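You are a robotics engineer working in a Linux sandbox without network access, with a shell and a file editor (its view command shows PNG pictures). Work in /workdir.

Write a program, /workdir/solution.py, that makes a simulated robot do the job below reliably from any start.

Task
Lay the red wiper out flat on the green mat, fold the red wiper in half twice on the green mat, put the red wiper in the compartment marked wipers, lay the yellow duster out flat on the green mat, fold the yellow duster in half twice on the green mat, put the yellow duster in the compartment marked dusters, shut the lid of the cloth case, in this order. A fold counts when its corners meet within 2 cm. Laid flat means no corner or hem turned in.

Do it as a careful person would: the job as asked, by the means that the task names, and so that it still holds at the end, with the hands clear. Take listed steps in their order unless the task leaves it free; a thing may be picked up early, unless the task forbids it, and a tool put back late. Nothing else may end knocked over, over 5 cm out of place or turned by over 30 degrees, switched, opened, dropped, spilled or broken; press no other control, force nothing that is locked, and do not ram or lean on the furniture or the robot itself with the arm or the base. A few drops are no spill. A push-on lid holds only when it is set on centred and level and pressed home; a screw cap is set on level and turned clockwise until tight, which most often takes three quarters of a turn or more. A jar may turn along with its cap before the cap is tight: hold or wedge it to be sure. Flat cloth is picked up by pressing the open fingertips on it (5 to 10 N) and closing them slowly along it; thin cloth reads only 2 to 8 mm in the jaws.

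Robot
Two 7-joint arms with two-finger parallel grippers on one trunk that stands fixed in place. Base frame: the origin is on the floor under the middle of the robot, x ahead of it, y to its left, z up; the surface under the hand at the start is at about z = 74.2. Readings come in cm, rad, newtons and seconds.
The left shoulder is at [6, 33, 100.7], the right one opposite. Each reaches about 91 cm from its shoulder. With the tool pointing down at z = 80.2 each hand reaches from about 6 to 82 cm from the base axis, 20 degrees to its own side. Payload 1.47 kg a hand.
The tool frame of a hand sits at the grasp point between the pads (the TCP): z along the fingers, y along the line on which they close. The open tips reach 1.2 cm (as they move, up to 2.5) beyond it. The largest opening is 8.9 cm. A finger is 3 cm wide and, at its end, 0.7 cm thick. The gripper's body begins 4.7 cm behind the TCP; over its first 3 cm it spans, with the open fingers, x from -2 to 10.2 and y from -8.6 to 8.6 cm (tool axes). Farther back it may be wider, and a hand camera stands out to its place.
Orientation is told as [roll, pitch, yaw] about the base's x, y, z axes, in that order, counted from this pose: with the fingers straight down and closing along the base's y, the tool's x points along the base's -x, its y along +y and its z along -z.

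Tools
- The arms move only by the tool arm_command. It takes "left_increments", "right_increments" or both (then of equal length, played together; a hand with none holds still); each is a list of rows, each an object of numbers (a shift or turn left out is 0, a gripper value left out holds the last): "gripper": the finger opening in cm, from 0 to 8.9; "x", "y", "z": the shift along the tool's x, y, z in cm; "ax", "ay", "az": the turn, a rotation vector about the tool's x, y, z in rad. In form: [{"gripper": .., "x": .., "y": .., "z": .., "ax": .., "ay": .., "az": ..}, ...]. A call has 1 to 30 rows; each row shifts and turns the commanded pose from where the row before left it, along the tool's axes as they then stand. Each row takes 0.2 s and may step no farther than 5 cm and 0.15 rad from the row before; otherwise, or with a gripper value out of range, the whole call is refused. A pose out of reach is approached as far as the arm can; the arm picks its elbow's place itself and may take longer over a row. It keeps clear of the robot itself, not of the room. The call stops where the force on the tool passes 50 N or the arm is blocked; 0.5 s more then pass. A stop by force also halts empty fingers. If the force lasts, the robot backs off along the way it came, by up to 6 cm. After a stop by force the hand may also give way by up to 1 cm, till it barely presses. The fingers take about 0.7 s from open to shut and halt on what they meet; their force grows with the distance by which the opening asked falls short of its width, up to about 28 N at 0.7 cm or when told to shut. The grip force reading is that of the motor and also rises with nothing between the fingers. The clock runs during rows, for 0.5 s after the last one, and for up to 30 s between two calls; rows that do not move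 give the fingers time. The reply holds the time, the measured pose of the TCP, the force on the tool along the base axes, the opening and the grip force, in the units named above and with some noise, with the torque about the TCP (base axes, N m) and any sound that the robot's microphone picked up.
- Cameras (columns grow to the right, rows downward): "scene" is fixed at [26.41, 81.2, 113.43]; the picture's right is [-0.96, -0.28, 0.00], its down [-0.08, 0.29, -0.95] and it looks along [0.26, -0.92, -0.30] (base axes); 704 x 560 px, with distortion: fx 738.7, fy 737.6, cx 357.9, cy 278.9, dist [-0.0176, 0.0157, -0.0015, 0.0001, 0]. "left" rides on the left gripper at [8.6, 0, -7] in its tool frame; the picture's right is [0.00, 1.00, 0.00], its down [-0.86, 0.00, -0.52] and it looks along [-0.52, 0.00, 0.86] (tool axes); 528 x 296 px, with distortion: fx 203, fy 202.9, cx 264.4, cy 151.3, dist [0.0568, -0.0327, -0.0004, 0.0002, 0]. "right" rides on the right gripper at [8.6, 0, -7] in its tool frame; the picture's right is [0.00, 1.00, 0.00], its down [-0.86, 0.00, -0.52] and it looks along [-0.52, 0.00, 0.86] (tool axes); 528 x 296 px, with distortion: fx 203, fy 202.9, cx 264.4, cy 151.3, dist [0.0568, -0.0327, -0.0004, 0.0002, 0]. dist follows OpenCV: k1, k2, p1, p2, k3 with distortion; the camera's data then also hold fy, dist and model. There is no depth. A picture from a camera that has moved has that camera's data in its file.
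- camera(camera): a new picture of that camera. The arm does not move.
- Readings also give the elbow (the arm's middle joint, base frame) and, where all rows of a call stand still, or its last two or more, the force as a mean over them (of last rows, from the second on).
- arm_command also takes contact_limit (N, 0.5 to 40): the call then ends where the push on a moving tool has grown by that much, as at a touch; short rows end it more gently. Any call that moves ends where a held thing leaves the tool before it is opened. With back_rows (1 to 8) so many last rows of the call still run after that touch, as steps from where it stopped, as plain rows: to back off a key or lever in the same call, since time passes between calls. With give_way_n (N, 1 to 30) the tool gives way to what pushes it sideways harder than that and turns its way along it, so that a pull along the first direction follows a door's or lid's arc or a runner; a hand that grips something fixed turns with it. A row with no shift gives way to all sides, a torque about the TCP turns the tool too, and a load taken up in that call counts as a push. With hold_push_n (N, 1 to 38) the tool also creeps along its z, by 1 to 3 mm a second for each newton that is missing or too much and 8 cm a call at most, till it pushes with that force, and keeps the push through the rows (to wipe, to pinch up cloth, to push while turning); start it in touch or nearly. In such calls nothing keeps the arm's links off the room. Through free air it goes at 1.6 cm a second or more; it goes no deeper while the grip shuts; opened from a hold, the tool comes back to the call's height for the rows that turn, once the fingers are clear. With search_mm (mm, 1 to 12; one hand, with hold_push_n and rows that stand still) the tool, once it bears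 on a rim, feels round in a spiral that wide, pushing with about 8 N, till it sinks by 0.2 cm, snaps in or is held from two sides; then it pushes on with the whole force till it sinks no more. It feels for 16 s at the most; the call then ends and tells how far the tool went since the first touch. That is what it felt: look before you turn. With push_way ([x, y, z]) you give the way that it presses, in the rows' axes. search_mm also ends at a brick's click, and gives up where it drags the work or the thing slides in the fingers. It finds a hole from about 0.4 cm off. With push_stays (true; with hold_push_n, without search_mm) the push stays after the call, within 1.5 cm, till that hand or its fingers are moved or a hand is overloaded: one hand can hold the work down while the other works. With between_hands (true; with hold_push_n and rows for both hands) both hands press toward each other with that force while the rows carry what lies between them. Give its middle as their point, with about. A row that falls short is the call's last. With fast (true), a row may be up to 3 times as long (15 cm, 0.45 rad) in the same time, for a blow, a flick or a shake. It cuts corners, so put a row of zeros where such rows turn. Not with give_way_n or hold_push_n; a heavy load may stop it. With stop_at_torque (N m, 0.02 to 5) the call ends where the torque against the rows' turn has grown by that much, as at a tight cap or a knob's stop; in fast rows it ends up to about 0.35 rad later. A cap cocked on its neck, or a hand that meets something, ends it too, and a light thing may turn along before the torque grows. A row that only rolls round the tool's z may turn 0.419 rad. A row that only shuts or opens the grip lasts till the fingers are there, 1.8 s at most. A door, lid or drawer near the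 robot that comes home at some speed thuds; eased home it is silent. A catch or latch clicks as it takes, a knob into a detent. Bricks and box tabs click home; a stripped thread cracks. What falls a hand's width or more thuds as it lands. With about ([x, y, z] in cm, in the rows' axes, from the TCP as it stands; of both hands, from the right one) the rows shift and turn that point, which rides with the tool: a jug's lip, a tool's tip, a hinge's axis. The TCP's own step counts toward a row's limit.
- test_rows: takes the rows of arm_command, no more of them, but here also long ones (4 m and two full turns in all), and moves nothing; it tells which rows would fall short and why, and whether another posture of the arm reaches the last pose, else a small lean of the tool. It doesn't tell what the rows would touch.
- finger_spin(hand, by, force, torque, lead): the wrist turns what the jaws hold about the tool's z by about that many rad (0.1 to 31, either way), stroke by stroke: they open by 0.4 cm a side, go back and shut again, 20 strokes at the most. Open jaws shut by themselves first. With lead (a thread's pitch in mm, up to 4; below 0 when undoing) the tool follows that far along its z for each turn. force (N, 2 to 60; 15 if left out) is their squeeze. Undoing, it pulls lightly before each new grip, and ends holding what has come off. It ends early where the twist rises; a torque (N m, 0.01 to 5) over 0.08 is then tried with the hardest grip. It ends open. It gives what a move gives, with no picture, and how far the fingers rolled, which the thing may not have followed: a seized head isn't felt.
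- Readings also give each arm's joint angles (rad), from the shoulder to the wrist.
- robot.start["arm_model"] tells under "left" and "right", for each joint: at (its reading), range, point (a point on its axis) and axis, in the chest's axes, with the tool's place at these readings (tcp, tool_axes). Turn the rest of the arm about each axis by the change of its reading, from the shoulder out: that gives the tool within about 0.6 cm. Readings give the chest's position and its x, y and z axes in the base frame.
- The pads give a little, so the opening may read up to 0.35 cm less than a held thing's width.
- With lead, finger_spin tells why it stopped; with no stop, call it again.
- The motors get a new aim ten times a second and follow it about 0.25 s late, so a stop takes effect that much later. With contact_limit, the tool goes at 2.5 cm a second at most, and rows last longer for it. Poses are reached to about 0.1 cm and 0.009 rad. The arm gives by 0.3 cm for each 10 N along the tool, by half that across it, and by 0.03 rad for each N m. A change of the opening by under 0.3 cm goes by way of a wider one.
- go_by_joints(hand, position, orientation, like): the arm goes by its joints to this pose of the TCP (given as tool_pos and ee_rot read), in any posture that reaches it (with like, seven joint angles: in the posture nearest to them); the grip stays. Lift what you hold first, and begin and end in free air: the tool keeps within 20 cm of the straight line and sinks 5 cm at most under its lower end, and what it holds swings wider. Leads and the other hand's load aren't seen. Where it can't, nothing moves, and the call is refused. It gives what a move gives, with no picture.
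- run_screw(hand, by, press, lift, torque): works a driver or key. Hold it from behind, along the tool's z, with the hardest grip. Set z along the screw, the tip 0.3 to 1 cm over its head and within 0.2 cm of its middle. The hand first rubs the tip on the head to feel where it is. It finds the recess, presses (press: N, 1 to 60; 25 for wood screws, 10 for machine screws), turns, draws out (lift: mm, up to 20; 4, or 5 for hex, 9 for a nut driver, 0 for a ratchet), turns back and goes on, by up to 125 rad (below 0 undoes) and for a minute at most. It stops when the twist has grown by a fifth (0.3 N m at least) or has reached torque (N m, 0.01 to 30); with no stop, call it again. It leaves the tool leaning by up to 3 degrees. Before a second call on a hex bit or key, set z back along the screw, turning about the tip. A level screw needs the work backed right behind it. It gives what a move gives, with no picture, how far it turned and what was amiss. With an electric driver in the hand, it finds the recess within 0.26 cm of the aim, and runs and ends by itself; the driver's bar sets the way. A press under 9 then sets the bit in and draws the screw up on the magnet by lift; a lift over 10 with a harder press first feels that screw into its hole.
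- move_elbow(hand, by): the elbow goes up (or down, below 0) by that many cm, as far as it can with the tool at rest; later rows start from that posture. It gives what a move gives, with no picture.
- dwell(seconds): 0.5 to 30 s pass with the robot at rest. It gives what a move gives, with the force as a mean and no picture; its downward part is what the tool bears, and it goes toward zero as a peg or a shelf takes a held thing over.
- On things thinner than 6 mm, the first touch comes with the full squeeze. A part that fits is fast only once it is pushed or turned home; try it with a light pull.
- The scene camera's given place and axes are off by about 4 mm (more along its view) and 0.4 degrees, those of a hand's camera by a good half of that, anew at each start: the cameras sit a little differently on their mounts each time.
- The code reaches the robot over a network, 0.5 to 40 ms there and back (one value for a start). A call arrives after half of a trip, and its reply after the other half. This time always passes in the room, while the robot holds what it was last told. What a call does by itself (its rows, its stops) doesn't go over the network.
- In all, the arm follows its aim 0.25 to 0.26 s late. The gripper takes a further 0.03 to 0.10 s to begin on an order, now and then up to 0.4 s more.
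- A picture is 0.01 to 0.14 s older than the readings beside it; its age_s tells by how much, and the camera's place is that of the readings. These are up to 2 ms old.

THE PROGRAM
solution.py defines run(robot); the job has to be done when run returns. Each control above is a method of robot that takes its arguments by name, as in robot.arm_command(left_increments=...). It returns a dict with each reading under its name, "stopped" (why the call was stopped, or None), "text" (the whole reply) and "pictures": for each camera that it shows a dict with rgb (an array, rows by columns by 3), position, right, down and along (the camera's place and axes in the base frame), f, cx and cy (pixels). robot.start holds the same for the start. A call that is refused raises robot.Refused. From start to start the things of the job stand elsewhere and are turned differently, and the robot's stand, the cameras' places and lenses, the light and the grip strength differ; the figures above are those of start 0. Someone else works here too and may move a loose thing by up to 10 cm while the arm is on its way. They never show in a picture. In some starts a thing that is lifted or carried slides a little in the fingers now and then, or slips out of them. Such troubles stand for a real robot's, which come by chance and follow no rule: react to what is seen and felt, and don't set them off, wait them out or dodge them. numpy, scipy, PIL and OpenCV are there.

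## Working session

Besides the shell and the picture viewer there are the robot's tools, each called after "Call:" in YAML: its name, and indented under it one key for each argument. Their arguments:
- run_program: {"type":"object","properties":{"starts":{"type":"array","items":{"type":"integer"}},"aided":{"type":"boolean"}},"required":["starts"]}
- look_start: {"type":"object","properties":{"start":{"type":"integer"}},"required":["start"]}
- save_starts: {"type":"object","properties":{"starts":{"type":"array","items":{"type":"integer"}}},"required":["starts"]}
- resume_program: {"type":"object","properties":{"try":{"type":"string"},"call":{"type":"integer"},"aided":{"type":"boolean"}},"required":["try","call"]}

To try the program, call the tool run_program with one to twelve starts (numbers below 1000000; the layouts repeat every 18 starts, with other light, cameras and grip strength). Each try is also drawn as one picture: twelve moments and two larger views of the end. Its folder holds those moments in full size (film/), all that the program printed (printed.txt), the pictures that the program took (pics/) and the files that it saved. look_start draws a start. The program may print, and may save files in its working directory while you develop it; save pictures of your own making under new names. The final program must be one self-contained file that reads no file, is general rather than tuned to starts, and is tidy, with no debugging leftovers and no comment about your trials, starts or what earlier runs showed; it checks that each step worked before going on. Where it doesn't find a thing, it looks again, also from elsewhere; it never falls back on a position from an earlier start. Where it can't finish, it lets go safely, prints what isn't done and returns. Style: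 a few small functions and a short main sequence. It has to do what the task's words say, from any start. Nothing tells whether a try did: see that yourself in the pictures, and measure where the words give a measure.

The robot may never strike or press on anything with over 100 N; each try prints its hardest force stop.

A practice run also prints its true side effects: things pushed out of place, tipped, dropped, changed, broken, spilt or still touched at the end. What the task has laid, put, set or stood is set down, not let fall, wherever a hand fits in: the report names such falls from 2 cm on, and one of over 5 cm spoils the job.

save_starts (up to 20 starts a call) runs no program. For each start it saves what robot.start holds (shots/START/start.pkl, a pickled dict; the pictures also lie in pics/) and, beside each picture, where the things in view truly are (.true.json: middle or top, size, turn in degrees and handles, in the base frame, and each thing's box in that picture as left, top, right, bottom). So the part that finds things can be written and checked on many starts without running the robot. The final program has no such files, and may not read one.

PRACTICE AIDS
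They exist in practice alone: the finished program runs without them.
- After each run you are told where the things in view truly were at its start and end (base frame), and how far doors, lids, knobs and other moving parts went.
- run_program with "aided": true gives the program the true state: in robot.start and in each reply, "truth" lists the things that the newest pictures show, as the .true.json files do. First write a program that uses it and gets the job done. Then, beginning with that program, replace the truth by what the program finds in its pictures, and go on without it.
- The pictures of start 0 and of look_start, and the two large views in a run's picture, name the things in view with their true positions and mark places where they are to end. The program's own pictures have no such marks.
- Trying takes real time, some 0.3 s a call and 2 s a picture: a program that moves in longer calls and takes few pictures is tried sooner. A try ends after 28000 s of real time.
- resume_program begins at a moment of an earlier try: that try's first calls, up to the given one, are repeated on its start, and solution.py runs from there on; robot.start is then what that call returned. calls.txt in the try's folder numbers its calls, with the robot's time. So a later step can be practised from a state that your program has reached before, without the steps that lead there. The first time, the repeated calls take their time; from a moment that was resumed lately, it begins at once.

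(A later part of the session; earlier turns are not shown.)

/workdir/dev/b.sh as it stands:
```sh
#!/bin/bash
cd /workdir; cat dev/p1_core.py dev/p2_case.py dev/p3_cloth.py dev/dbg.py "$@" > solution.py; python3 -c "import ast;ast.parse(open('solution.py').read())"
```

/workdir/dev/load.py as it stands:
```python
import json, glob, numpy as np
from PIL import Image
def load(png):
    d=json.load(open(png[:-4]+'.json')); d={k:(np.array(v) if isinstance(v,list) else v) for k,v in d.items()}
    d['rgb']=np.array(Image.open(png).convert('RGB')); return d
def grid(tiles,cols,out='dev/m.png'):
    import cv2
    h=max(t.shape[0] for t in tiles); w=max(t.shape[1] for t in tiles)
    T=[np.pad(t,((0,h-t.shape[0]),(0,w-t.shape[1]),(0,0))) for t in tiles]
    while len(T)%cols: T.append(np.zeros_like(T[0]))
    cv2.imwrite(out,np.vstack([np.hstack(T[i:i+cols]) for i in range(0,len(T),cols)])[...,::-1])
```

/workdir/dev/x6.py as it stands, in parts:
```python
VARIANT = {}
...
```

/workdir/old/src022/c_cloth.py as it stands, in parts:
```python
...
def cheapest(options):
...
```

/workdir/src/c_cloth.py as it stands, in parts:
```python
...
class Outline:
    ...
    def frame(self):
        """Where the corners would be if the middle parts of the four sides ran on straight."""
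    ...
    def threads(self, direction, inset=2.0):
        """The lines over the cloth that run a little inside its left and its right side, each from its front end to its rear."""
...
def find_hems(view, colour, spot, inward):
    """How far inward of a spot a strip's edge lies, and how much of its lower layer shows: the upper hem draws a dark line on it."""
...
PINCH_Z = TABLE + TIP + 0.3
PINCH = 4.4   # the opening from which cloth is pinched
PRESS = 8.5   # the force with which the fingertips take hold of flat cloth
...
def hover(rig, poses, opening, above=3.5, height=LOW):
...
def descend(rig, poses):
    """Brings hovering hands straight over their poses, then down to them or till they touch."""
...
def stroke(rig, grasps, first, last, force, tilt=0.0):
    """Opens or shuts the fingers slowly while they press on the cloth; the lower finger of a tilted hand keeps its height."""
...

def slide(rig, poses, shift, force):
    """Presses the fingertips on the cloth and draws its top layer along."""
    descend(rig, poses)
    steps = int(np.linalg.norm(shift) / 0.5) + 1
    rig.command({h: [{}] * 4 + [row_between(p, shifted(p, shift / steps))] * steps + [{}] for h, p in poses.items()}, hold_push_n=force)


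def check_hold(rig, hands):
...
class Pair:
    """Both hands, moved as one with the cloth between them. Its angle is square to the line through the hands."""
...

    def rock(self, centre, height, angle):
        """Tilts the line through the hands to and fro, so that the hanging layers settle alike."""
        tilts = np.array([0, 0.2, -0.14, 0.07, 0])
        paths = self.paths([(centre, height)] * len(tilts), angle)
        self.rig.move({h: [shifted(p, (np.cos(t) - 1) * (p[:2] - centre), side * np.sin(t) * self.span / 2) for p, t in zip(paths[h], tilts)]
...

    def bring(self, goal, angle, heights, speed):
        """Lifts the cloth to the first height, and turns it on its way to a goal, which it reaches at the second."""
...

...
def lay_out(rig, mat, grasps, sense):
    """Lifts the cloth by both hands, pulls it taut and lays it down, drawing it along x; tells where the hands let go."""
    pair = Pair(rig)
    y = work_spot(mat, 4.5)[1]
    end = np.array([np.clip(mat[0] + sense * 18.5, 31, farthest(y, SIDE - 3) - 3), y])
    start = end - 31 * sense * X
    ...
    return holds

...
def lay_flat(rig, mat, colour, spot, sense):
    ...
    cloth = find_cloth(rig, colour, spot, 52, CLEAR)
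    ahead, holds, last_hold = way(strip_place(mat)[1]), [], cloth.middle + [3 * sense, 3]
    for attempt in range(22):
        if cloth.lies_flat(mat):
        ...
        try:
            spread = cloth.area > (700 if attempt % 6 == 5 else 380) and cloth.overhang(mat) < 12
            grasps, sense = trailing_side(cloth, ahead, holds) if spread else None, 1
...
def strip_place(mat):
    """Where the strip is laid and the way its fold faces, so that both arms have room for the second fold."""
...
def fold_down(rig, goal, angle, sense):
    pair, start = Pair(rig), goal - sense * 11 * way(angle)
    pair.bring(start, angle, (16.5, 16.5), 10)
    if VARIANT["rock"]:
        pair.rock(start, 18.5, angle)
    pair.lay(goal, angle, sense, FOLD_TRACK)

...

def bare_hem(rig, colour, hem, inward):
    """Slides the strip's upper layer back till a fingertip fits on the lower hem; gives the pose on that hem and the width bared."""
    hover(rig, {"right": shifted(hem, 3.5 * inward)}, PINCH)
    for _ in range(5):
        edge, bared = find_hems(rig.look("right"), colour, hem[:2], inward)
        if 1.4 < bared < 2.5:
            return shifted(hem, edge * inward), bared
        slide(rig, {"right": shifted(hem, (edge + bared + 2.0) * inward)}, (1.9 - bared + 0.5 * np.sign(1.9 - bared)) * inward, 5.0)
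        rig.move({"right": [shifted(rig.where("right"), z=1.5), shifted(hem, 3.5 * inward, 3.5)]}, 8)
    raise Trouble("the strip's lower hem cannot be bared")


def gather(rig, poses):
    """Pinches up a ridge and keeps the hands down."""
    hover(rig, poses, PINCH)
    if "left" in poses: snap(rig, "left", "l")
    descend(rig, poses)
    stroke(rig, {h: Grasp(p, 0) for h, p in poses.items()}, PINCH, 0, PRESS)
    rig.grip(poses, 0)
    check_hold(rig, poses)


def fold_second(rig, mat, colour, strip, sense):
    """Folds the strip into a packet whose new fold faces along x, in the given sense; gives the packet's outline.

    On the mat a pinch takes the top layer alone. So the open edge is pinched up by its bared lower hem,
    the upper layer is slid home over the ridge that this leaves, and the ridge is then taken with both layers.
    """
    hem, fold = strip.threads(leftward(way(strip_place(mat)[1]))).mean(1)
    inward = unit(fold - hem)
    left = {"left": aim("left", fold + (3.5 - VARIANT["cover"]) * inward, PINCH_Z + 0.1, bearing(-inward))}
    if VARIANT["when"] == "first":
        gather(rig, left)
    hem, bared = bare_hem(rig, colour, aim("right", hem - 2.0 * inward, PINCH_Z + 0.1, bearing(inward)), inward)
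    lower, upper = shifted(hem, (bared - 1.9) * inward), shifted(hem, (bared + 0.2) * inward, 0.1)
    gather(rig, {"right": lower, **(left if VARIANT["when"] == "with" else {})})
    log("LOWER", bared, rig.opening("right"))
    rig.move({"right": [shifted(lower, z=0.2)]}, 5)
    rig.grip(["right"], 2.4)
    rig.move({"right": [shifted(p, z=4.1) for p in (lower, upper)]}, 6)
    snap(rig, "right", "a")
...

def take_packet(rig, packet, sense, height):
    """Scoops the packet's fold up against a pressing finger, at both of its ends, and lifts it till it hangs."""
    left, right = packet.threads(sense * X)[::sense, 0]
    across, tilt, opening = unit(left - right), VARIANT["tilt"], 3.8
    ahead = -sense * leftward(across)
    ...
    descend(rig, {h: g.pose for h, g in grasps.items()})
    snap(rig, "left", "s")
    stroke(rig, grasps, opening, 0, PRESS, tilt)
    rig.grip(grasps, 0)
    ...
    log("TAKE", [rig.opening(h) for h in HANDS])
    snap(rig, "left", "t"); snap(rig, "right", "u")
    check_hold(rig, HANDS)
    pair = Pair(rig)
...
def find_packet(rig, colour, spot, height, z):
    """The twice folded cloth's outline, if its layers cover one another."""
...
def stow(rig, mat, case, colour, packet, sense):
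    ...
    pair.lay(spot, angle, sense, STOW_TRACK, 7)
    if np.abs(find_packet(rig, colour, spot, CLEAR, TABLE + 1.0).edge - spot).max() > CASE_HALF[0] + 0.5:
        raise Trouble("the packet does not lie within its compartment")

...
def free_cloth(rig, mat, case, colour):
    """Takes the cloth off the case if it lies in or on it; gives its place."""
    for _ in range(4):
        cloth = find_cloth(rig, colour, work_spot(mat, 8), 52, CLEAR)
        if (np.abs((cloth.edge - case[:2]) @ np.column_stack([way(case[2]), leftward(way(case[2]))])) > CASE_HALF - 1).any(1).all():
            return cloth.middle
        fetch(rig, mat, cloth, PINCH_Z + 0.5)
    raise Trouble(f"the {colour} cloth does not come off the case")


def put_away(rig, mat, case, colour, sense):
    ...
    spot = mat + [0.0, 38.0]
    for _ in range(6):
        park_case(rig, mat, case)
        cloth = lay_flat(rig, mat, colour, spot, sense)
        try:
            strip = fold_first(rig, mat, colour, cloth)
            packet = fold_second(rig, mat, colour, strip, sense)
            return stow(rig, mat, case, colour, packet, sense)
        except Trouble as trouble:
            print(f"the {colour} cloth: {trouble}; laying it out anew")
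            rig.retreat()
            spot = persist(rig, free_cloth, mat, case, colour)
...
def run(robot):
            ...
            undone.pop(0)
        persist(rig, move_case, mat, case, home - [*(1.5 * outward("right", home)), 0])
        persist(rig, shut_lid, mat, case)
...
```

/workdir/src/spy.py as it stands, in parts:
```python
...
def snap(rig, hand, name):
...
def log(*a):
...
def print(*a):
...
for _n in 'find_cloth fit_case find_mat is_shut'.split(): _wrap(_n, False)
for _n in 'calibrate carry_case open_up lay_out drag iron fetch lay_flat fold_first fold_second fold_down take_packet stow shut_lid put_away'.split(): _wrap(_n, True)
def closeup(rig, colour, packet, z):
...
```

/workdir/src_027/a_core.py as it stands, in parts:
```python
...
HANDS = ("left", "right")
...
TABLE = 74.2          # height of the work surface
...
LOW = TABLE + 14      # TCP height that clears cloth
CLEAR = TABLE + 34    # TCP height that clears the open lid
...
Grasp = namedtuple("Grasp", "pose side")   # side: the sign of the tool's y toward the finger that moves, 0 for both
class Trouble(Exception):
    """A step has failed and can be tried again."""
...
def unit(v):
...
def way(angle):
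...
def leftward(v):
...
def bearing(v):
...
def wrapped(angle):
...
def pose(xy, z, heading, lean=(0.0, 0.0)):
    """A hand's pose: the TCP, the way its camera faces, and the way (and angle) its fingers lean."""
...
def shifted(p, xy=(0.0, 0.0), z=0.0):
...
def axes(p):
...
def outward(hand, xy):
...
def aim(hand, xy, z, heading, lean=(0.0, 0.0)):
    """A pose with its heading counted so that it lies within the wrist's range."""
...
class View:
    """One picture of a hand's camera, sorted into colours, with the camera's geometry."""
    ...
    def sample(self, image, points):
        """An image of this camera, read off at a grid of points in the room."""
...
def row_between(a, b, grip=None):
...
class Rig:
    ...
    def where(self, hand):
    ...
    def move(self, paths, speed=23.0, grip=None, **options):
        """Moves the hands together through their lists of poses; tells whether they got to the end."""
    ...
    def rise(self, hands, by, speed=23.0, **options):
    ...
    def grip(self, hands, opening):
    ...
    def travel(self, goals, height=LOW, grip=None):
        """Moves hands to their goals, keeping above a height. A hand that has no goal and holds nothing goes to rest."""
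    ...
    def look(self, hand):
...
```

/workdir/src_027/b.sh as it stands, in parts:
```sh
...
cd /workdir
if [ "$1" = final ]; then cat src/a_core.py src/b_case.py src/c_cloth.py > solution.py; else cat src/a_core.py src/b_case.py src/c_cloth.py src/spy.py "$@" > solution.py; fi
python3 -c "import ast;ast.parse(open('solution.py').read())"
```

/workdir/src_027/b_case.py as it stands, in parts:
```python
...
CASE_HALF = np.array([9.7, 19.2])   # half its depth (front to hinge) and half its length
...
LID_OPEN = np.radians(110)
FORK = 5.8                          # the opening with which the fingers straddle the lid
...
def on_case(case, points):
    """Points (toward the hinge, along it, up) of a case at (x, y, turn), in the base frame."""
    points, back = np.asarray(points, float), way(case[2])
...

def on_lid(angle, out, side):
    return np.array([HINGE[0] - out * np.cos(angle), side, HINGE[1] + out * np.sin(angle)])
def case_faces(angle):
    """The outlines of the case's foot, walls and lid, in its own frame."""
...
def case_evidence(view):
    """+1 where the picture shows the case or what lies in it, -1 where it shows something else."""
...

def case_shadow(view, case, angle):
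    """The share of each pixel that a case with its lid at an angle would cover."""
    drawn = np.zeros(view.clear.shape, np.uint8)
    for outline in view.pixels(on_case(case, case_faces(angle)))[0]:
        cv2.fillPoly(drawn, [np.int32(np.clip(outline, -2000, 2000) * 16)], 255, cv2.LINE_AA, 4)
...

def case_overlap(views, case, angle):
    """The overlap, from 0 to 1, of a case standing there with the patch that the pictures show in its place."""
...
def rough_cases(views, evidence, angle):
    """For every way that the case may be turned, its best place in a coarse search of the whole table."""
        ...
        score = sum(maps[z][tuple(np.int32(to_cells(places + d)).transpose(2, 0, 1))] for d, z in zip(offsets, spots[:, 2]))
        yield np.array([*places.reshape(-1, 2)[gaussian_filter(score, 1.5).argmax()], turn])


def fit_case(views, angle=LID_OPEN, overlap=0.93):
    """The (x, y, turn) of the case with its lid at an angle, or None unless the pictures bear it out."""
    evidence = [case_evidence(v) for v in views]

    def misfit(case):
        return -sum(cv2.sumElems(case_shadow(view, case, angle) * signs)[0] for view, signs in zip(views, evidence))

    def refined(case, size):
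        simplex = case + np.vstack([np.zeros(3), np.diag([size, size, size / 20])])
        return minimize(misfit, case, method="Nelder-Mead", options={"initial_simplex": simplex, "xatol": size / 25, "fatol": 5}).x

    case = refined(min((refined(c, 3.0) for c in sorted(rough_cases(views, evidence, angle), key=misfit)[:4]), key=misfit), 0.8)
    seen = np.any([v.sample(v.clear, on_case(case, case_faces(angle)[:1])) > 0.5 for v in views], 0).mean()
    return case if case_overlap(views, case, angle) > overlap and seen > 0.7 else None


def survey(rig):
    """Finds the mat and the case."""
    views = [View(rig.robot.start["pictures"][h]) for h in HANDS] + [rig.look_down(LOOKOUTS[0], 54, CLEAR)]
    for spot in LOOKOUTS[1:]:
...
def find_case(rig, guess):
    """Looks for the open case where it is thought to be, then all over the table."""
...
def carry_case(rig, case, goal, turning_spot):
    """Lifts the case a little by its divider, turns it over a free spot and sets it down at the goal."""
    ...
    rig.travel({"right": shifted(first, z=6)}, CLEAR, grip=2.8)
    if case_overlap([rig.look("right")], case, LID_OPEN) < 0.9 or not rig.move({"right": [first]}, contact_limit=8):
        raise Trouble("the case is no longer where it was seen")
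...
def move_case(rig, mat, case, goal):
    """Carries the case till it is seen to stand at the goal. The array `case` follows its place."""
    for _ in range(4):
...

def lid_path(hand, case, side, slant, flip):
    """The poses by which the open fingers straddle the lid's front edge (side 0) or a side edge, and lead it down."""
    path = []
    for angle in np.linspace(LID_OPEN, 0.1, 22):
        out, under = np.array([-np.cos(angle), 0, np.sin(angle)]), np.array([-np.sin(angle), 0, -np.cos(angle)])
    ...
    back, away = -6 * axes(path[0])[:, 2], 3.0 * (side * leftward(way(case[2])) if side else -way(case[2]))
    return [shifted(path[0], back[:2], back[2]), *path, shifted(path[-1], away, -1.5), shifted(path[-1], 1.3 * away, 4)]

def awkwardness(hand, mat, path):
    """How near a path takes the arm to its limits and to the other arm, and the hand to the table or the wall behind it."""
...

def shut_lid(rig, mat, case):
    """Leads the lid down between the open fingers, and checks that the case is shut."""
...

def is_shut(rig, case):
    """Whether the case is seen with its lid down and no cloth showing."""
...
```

View /workdir/dev/m.png

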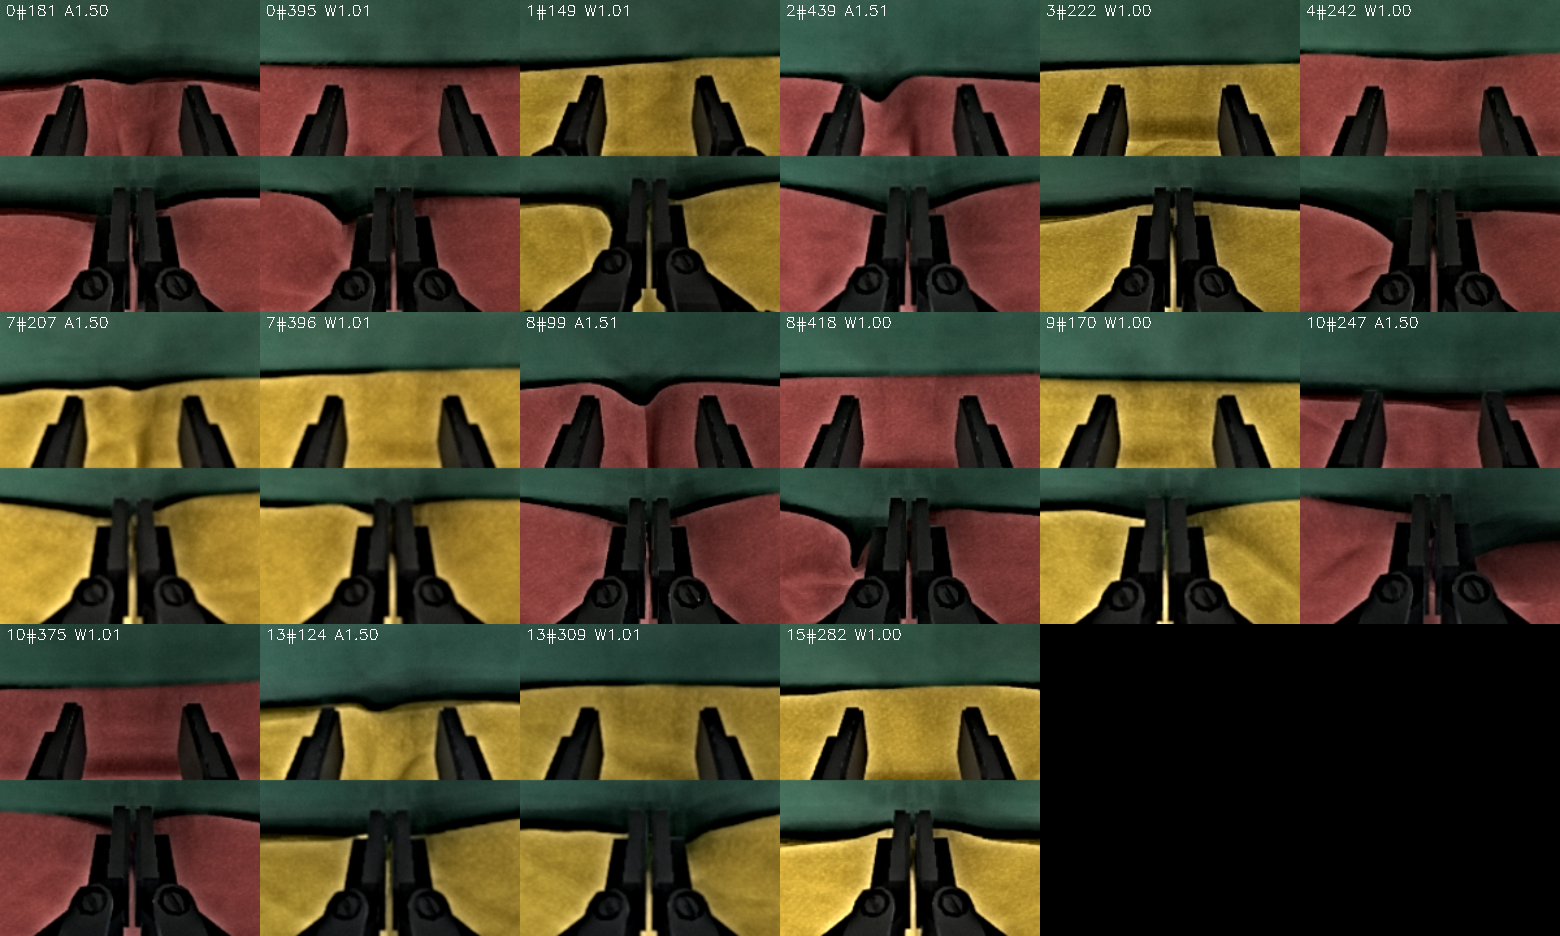

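```bash
cd /workdir && python3 - <<'EOF'
s=open('src/c_cloth.py').read()
a=s.index('    def rock('); b=s.index('    def bring(')
s=s[:a]+s[b:]
s=s.replace('''    pair, start = Pair(rig), goal - sense * 11 * way(angle)
    pair.bring(start, angle, (16.5, 16.5), 10)
    if VARIANT["rock"]:
        pair.rock(start, 18.5, angle)
''','''    pair = Pair(rig)
    pair.bring(goal - sense * 11 * way(angle), angle, (16.5, 16.5), 10)
''')
s=s.replace('''def slide(rig, poses, shift, force):''','''def slide(rig, poses, shift, force, seed=0):''')
s=s.replace('''[row_between(p, shifted(p, shift / steps))] * steps + [{}]''','''[row_between(p, shifted(p, shift / steps), PINCH - seed * (k + 1) / steps if seed else None) for k in range(steps)] + [{}]''')
a=s.index('def bare_hem'); b=s.index('def take_packet')
s=s[:a]+'''def bare_hem(rig, colour, hem, inward):
    """Slides the strip's upper layer back till a fingertip fits on the lower hem; gives the pose on that hem and the width bared."""
    hover(rig, {"right": shifted(hem, 3.5 * inward)}, PINCH)
    for turn in range(5):
        edge, bared = find_hems(rig.look("right"), colour, hem[:2], inward)
        log("HEMS", edge, bared)
        if 1.55 < bared < 2.6:
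            return shifted(hem, edge * inward), bared
        slide(rig, {"right": shifted(hem, (edge + bared + 2.0) * inward)}, (2 - bared + 0.6 * np.sign(2 - bared)) * inward, 5.0, VARIANT["seed"] * (turn == 0))
        rig.rise(["right"], 2, 8)
        rig.move({"right": [shifted(hem, 3.5 * inward, 3.5)]}, 8, grip=PINCH)
    raise Trouble("the strip's lower hem cannot be bared")


def fold_second(rig, mat, colour, strip, sense):
    """Folds the strip into a packet whose new fold faces along x, in the given sense; gives the packet's outline.

    On the mat a pinch takes the top layer alone. So the open edge is pinched up by its bared lower hem,
    the upper layer is slid home over the ridge that this leaves, and the ridge is then taken with both layers.
    """
    hem, fold = strip.threads(leftward(way(strip_place(mat)[1]))).mean(1)
    inward = unit(fold - hem)
    lead = 0.45 * sense * leftward(inward)
    hem, bared = bare_hem(rig, colour, aim("right", hem + lead - 2.0 * inward, PINCH_Z + 0.1, bearing(inward)), inward)
    lean, upper = VARIANT["lean"], shifted(hem, (bared + 0.9) * inward, 0.1)
    lower = hem + pose((0.3 * bared + 1.5 - 2.3 * lean) * inward, 1.2 * lean, 0, lean * inward) if lean else shifted(hem, (bared - 1.9) * inward)
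    poses = {"left": aim("left", fold + lead + 1.9 * inward, PINCH_Z + 0.1, bearing(-inward)), "right": lower}
    hover(rig, poses, PINCH)
    descend(rig, poses)
    stroke(rig, {h: Grasp(p, 0) for h, p in poses.items()}, PINCH, 0, PRESS)
    rig.grip(HANDS, 0)
    log("LOWER", bared, rig.opening("right"))
    snap(rig, "right", "p")
    check_hold(rig, HANDS)
    opening = 1.3 if lean else 2.4
    rig.move({"right": [shifted(lower, z=0.2)]}, 5)
    rig.grip(["right"], opening)
    rig.move({"right": [shifted(upper, z=0.4)] if lean else [shifted(p, z=4.1) for p in (lower, upper)]}, 5)
    snap(rig, "right", "a")
    slide(rig, {"right": upper}, hem[:2] - upper[:2], 5.0)
    snap(rig, "right", "b")
    stroke(rig, {"right": Grasp(hem, 0)}, opening, 0, 5.0)
    rig.grip(["right"], 0)
    rig.move({h: [shifted(rig.where(h), z=TABLE + 5.2 - rig.where(h)[2])] for h in HANDS}, 5, grip=0)
    log("JAWS", [rig.opening(h) for h in HANDS])
    snap(rig, "right", "d"); snap(rig, "left", "m")
    check_hold(rig, HANDS)
    spot = np.clip([47.5, 10.0], mat - 11.5, mat + 11.5)
    fold_down(rig, spot, 0.0, sense)
    return find_packet(rig, colour, spot, LOW, TABLE + 0.6)


'''+s[b:]
s=s.replace('''unit(left - right), VARIANT["tilt"], 3.8''','''unit(left - right), 0.2, 3.8''')
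s=s.replace('''    snap(rig, "left", "s")\n''','').replace('''    snap(rig, "left", "t"); snap(rig, "right", "u")\n''','')
s=s.replace("cloth.middle + [3 * sense, 3]","cloth.middle + [20 * sense, 20]")
s=s.replace("for attempt in range(22):","for attempt in range(36):")
s=s.replace("(700 if attempt % 6 == 5 else 380)","(700 if attempt % 6 == 5 else 380 if attempt else 310)")
s=s.replace('''    if np.abs(find_packet(rig, colour, spot, CLEAR, TABLE + 1.0).edge - spot).max() > CASE_HALF[0] + 0.5:
''','''    packet = find_packet(rig, colour, spot, CLEAR, TABLE + 1.0)
    case[:] = find_case(rig, case)
    if np.abs(in_case(case, packet.edge) + [0, sense * CASE_HALF[1] / 2]).max() > CASE_HALF[0]:
''')
s=s.replace("if (np.abs((cloth.edge - case[:2]) @ np.column_stack([way(case[2]), leftward(way(case[2]))])) > CASE_HALF - 1).any(1).all():","if (np.abs(in_case(case, cloth.edge)) > CASE_HALF - 1).any(1).all():")
s=s.replace("home - [*(1.5 * outward(\"right\", home)), 0]","home[:3] - [*(1.5 * outward(\"right\", home)), 0]")
open('src/c_cloth.py','w').write(s)

s=open('src/b_case.py').read()
s=s.replace('''"""Points (toward the hinge, along it, up) of a case at (x, y, turn), in the base frame."""''','''"""Points (toward the hinge, along it, up) of a case (x, y, turn, angle of the lid), in the base frame."""''')
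s=s.replace('''def on_lid(''','''def in_case(case, points):
    """Points of the table's plan, as distances toward the case's hinge and along it."""
    return (points - case[:2]) @ np.column_stack([way(case[2]), leftward(way(case[2]))])


def on_lid(''')
s=s.replace('''def case_shadow(view, case, angle):
    """The share of each pixel that a case with its lid at an angle would cover."""''','''def case_shadow(view, case):
    """The share of each pixel that a case would cover."""''').replace("on_case(case, case_faces(angle)))[0]:","on_case(case, case_faces(case[3])))[0]:")
s=s.replace("def case_overlap(views, case, angle):","def case_overlap(views, case):").replace("case_shadow(view, case, angle)","case_shadow(view, case)")
s=s.replace("argmax()], turn])","argmax()], turn, angle])")
a=s.index('def fit_case'); b=s.index('def survey')
s=s[:a]+'''def fit_case(views, angle=LID_OPEN, overlap=0.93):
    """The case (x, y, turn, angle of the lid) with its lid near an angle, or None unless the pictures bear it out."""
    evidence = [case_evidence(v) for v in views]

    def misfit(case):
        return -sum(cv2.sumElems(case_shadow(view, case) * signs)[0] for view, signs in zip(views, evidence))

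    def refined(case, size, lid=0.0):
        simplex = case + np.vstack([np.zeros(4), np.diag([size, size, size / 20, -lid])])
        return minimize(misfit, case, method="Nelder-Mead", options={"initial_simplex": simplex, "xatol": size / 25, "fatol": 5}).x

    case = refined(min((refined(c, 3.0) for c in sorted(rough_cases(views, evidence, angle), key=misfit)[:4]), key=misfit), 0.8)
    swung = refined(refined(case, 2.0, angle / 8), 0.8, angle / 30)
    case = swung if swung[3] < angle - 0.06 else case
    seen = np.any([v.sample(v.clear, on_case(case, case_faces(angle)[:1])) > 0.5 for v in views], 0).mean()
    return case if case_overlap(views, case) > overlap and seen > 0.7 else None


'''+s[b:]
s=s.replace("case_overlap([rig.look(\"right\")], case, LID_OPEN)","case_overlap([rig.look(\"right\")], case)")
s=s.replace('''    for _ in range(4):
        case[:] = find_case(rig, case)
        if np.linalg.norm(case[:2] - goal[:2]) < 2 and abs(wrapped(case[2] - goal[2])) < 0.2:
            return
        carry_case(rig, case, goal, np.array([max(mat[0], 50), mat[1] - 35]))
        case[:] = goal
''','''    for _ in range(6):
        case[:] = find_case(rig, case)
        if case[3] < LID_OPEN - 0.17:
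            swing_lid(rig, mat, case, LID_OPEN + 0.11)
        elif np.linalg.norm(case[:2] - goal[:2]) < 2 and abs(wrapped(case[2] - goal[2])) < 0.2:
            return
        else:
            carry_case(rig, case, goal, np.array([max(mat[0], 50), mat[1] - 35]))
            case[:3] = goal
''')
s=s.replace('''"""Carries the case till it is seen to stand at the goal. The array''','''"""Carries the case till it is seen to stand wide open at the goal. The array''')
s=s.replace('''def lid_path(hand, case, side, slant, flip):
    """The poses by which the open fingers straddle the lid's front edge (side 0) or a side edge, and lead it down."""''','''def lid_path(hand, case, last, side, slant, flip):
    """The poses by which the open fingers straddle the lid's front edge (side 0) or a side edge, and lead it to a last angle."""''')
s=s.replace("np.linspace(LID_OPEN, 0.1, 22)","np.linspace(case[3], last, 22)")
s=s.replace('''    return [shifted(path[0], back[:2], back[2]), *path, shifted(path[-1], away, -1.5), shifted(path[-1], 1.3 * away, 4)]''','''    leaving = [shifted(path[-1], away, -1.5), shifted(path[-1], 1.3 * away, 4)] if last < 1 else []
    return [shifted(path[0], back[:2], back[2]), *path, *leaving]''')
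a=s.index('def shut_lid'); b=s.index('def is_shut')
s=s[:a]+'''def swing_lid(rig, mat, case, last):
    """Leads the lid to an angle between the open fingers."""
    plans = [(hand, lid_path(hand, case, last, side, slant, flip), 0.5 * abs(side) + abs(slant))
             for hand, side, slant, flip in product(HANDS, (0, 1, -1), (0, 0.5, -0.5, 1, -1), (1, -1))]
    hand, path = cheapest([(cost + awkwardness(hand, mat, path), (hand, path)) for hand, path, cost in plans])[1]
    rig.travel({hand: path[0]}, CLEAR, grip=FORK)
    if not (rig.move({hand: path[1:2]}, contact_limit=8) and rig.move({hand: path[2:]}, contact_limit=14)) or last > 1:
        back = -6 * axes(rig.where(hand))[:, 2]
        rig.move({hand: [shifted(rig.where(hand), back[:2], back[2])]}, 8)


def shut_lid(rig, mat, case):
    swing_lid(rig, mat, case, 0.1)
    if not is_shut(rig, case):
        case[:] = find_case(rig, case)
        raise Trouble("the lid is not shut")


'''+s[b:]
open('src/b_case.py','w').write(s)
p=open('src/spy.py').read().replace("stow shut_lid","stow swing_lid shut_lid"); open('src/spy.py','w').write(p)
EOF
cat > dev/t.py <<'EOF'
import sys,re,time,pickle
exec(open('/workdir/dev/load.py').read()); exec(''.join(open(f'/workdir/src/{f}.py').read() for f in ('a_core','b_case')))
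out=[]
for st in (14,0,7,9,2):
    d=f'/workdir/runs/028_start{st}'; k=0
    for l in open(d+'/log.txt'):
        m=re.match(r'#(\d+) pic (\S+)',l)
        if m: pic=d+'/'+m.group(2)
        if l.startswith('== fit_case'):
            k+=1
            if k>1 and k<7:
                t=time.time(); v=View(load(pic)); c=fit_case([v]); print(st,l[12:].strip()[:70],'->',None if c is None else (np.round([*c[:2],*np.degrees(c[2:])],1).tolist(),round(case_overlap([v],c),3)),f'{time.time()-t:.1f}s')
EOF
python3 dev/t.py
```

```text
14 [64.56, -42.5, 1.26] [[64.4, -42.8, 76.2], 72.0] -> ([64.5, -42.5, 72.1, 110.0], np.float64(0.993)) 0.4s
14 None [[64.7, -42.9, 76.2], 72.0] -> None 0.4s
14 None [[64.7, -42.9, 76.2], 72.0] -> ([65.0, -42.9, 72.4, 96.1], np.float64(0.985)) 0.3s
14 None [[64.7, -42.9, 76.2], 72.0] -> ([65.0, -42.6, 72.1, 96.2], np.float64(0.988)) 0.4s
14 None [[64.7, -42.9, 76.2], 72.0] -> None 0.3s
0 [63.42, -25.48, 1.98] [[63.2, -25.9, 76.4], 113.0] -> ([63.4, -25.5, 113.4, 110.0], np.float64(0.991)) 0.3s
0 [63.55, -27.77, 1.98] [[63.4, -28.2, 76.4], 113.0] -> ([63.5, -27.8, 113.2, 110.0], np.float64(0.991)) 0.3s
0 [56.95, -60.65, 4.71] [[56.8, -60.7, 76.2], -90.0] -> ([57.0, -60.6, 270.0, 110.0], np.float64(0.99)) 0.3s
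0 [56.78, -61.04, 4.71] [[56.8, -60.7, 76.2], -90.0] -> ([57.0, -60.7, 270.0, 110.0], np.float64(0.991)) 0.4s
0 [53.29, -41.7, 3.2] [[53.5, -42.0, 76.4], -176.0] -> ([53.6, -41.5, 183.8, 110.0], np.float64(0.987)) 0.3s
7 [58.62, -40.69, 2.69] [[58.5, -40.7, 76.4], 154.0] -> ([58.6, -40.7, 154.0, 110.0], np.float64(0.99)) 0.4s
7 [47.36, -51.28, 4.71] [[47.2, -51.0, 76.2], -90.0] -> ([47.3, -51.3, 270.2, 110.0], np.float64(0.992)) 0.3s
7 [46.89, -50.99, 4.72] [[47.2, -51.0, 76.2], -90.0] -> ([47.3, -51.3, 270.2, 110.0], np.float64(0.989)) 0.4s
7 [45.11, -22.82, 6.28] [[45.2, -23.0, 76.4], 0.0] -> ([45.3, -23.0, -0.2, 110.0], np.float64(0.996)) 0.4s
9 [74.34, -22.48, 3.38] [[74.3, -22.8, 76.4], -167.0] -> ([74.4, -22.5, 193.4, 110.0], np.float64(0.989)) 0.4s
9 [56.4, -61.15, 4.71] [[56.6, -61.4, 76.2], -90.0] -> ([56.4, -61.2, 270.1, 110.0], np.float64(0.969)) 0.4s
9 [56.17, -61.39, 4.72] [[56.6, -61.4, 76.2], -90.0] -> ([56.3, -61.1, 270.3, 110.0], np.float64(0.97)) 0.4s
9 [45.49, -34.1, 0.0] [[45.4, -34.1, 76.4], 0.0] -> ([45.6, -33.8, 0.1, 110.0], np.float64(0.991)) 0.4s
2 [53.03, -30.67, 4.43] [[52.8, -31.1, 76.2], -106.0] -> ([53.0, -30.7, 254.3, 110.0], np.float64(0.966)) 0.4s
2 [42.67, -36.1, 4.72] [[42.6, -36.4, 76.2], -90.0] -> ([42.7, -36.1, 270.5, 110.0], np.float64(0.975)) 0.3s
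2 [42.45, -36.63, 4.72] [[42.6, -36.4, 76.2], -90.0] -> ([42.7, -36.1, 270.5, 110.0], np.float64(0.974)) 0.4s
2 [44.91, -21.32, 3.15] [[45.0, -21.5, 76.4], 180.0] -> ([45.5, -21.2, 179.8, 110.0], np.float64(0.986)) 0.4s
```

```bash
cd /workdir; wc -l src/*.py dev/x6.py dev/fake.py; cat src/b.sh; cat dev/x6.py
```

```text
  347 src/a_core.py
  236 src/b_case.py
  604 src/c_cloth.py
   74 src/spy.py
   42 dev/x6.py
   52 dev/fake.py
 1355 total
#!/bin/bash
# b.sh final | b.sh [extra files]
cd /workdir
if [ "$1" = final ]; then cat src/a_core.py src/b_case.py src/c_cloth.py > solution.py; else cat src/a_core.py src/b_case.py src/c_cloth.py src/spy.py "$@" > solution.py; fi
python3 -c "import ast;ast.parse(open('solution.py').read())"

VARIANT = {}
class Late(Exception): pass
_lay_out = lay_out
def lay_out(rig, *a):
    if time.time() - rig.robot.t0 > 3100: raise Late()
    return _lay_out(rig, *a)
SIDES = [("after", 1.5), ("with", 1.0), ("after", 1.0)]
def experiment(robot):
    rig = Rig(robot)
    rig.retreat()
    mat, home = persist(rig, survey)
    case = home.copy()
    colour, sense = (("red", 1), ("yellow", -1))[START % 2]
    park_case(rig, mat, case)
    persist(rig, calibrate, mat)
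    i = ORDER.index(START)
    spot, k, j = mat + [0.0, 38.0], i, i // 2
    with suppress(Late):
        while time.time() - rig.robot.t0 < 2900:
            try:
                cloth = lay_flat(rig, mat, colour, spot, sense)
                spot = mat
                VARIANT.update(when=SIDES[k % 3][0], cover=SIDES[k % 3][1], rock=(k + i // 6) % 2); log('VARIANT', VARIANT)
                strip = fold_first(rig, mat, colour, cloth)
                k += 1
                packet = fold_second(rig, mat, colour, strip, sense)
                place = np.clip([47.5, 10.0], mat - 11.5, mat + 11.5)
                for _ in range(2):
                    VARIANT.update(tilt=(0.2, 0.3, 0.12)[j % 3]); j += 1; log('TILT', VARIANT['tilt'])
                    if time.time() - rig.robot.t0 > 2700:
                        stow(rig, mat, case, colour, packet, sense)
                        return
                    take_packet(rig, packet, sense, LOW)
                    pair = Pair(rig)
                    pair.carry([(place - sense * 5 * X, 19.5)], 0.0, 8)
                    pair.lay(place, 0.0, sense, [(a, b - 0.4) for a, b in STOW_TRACK], 7)
                    packet = find_packet(rig, colour, place, LOW, TABLE + 0.6)
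            except Trouble as e:
                log('FAILED', e); rig.retreat()
                if abs(wrapped(case[2] + np.pi / 2)) > 0.3: return
ORDER = [0, 1, 2, 3, 4, 7, 8, 9, 10, 13, 14, 15]
```

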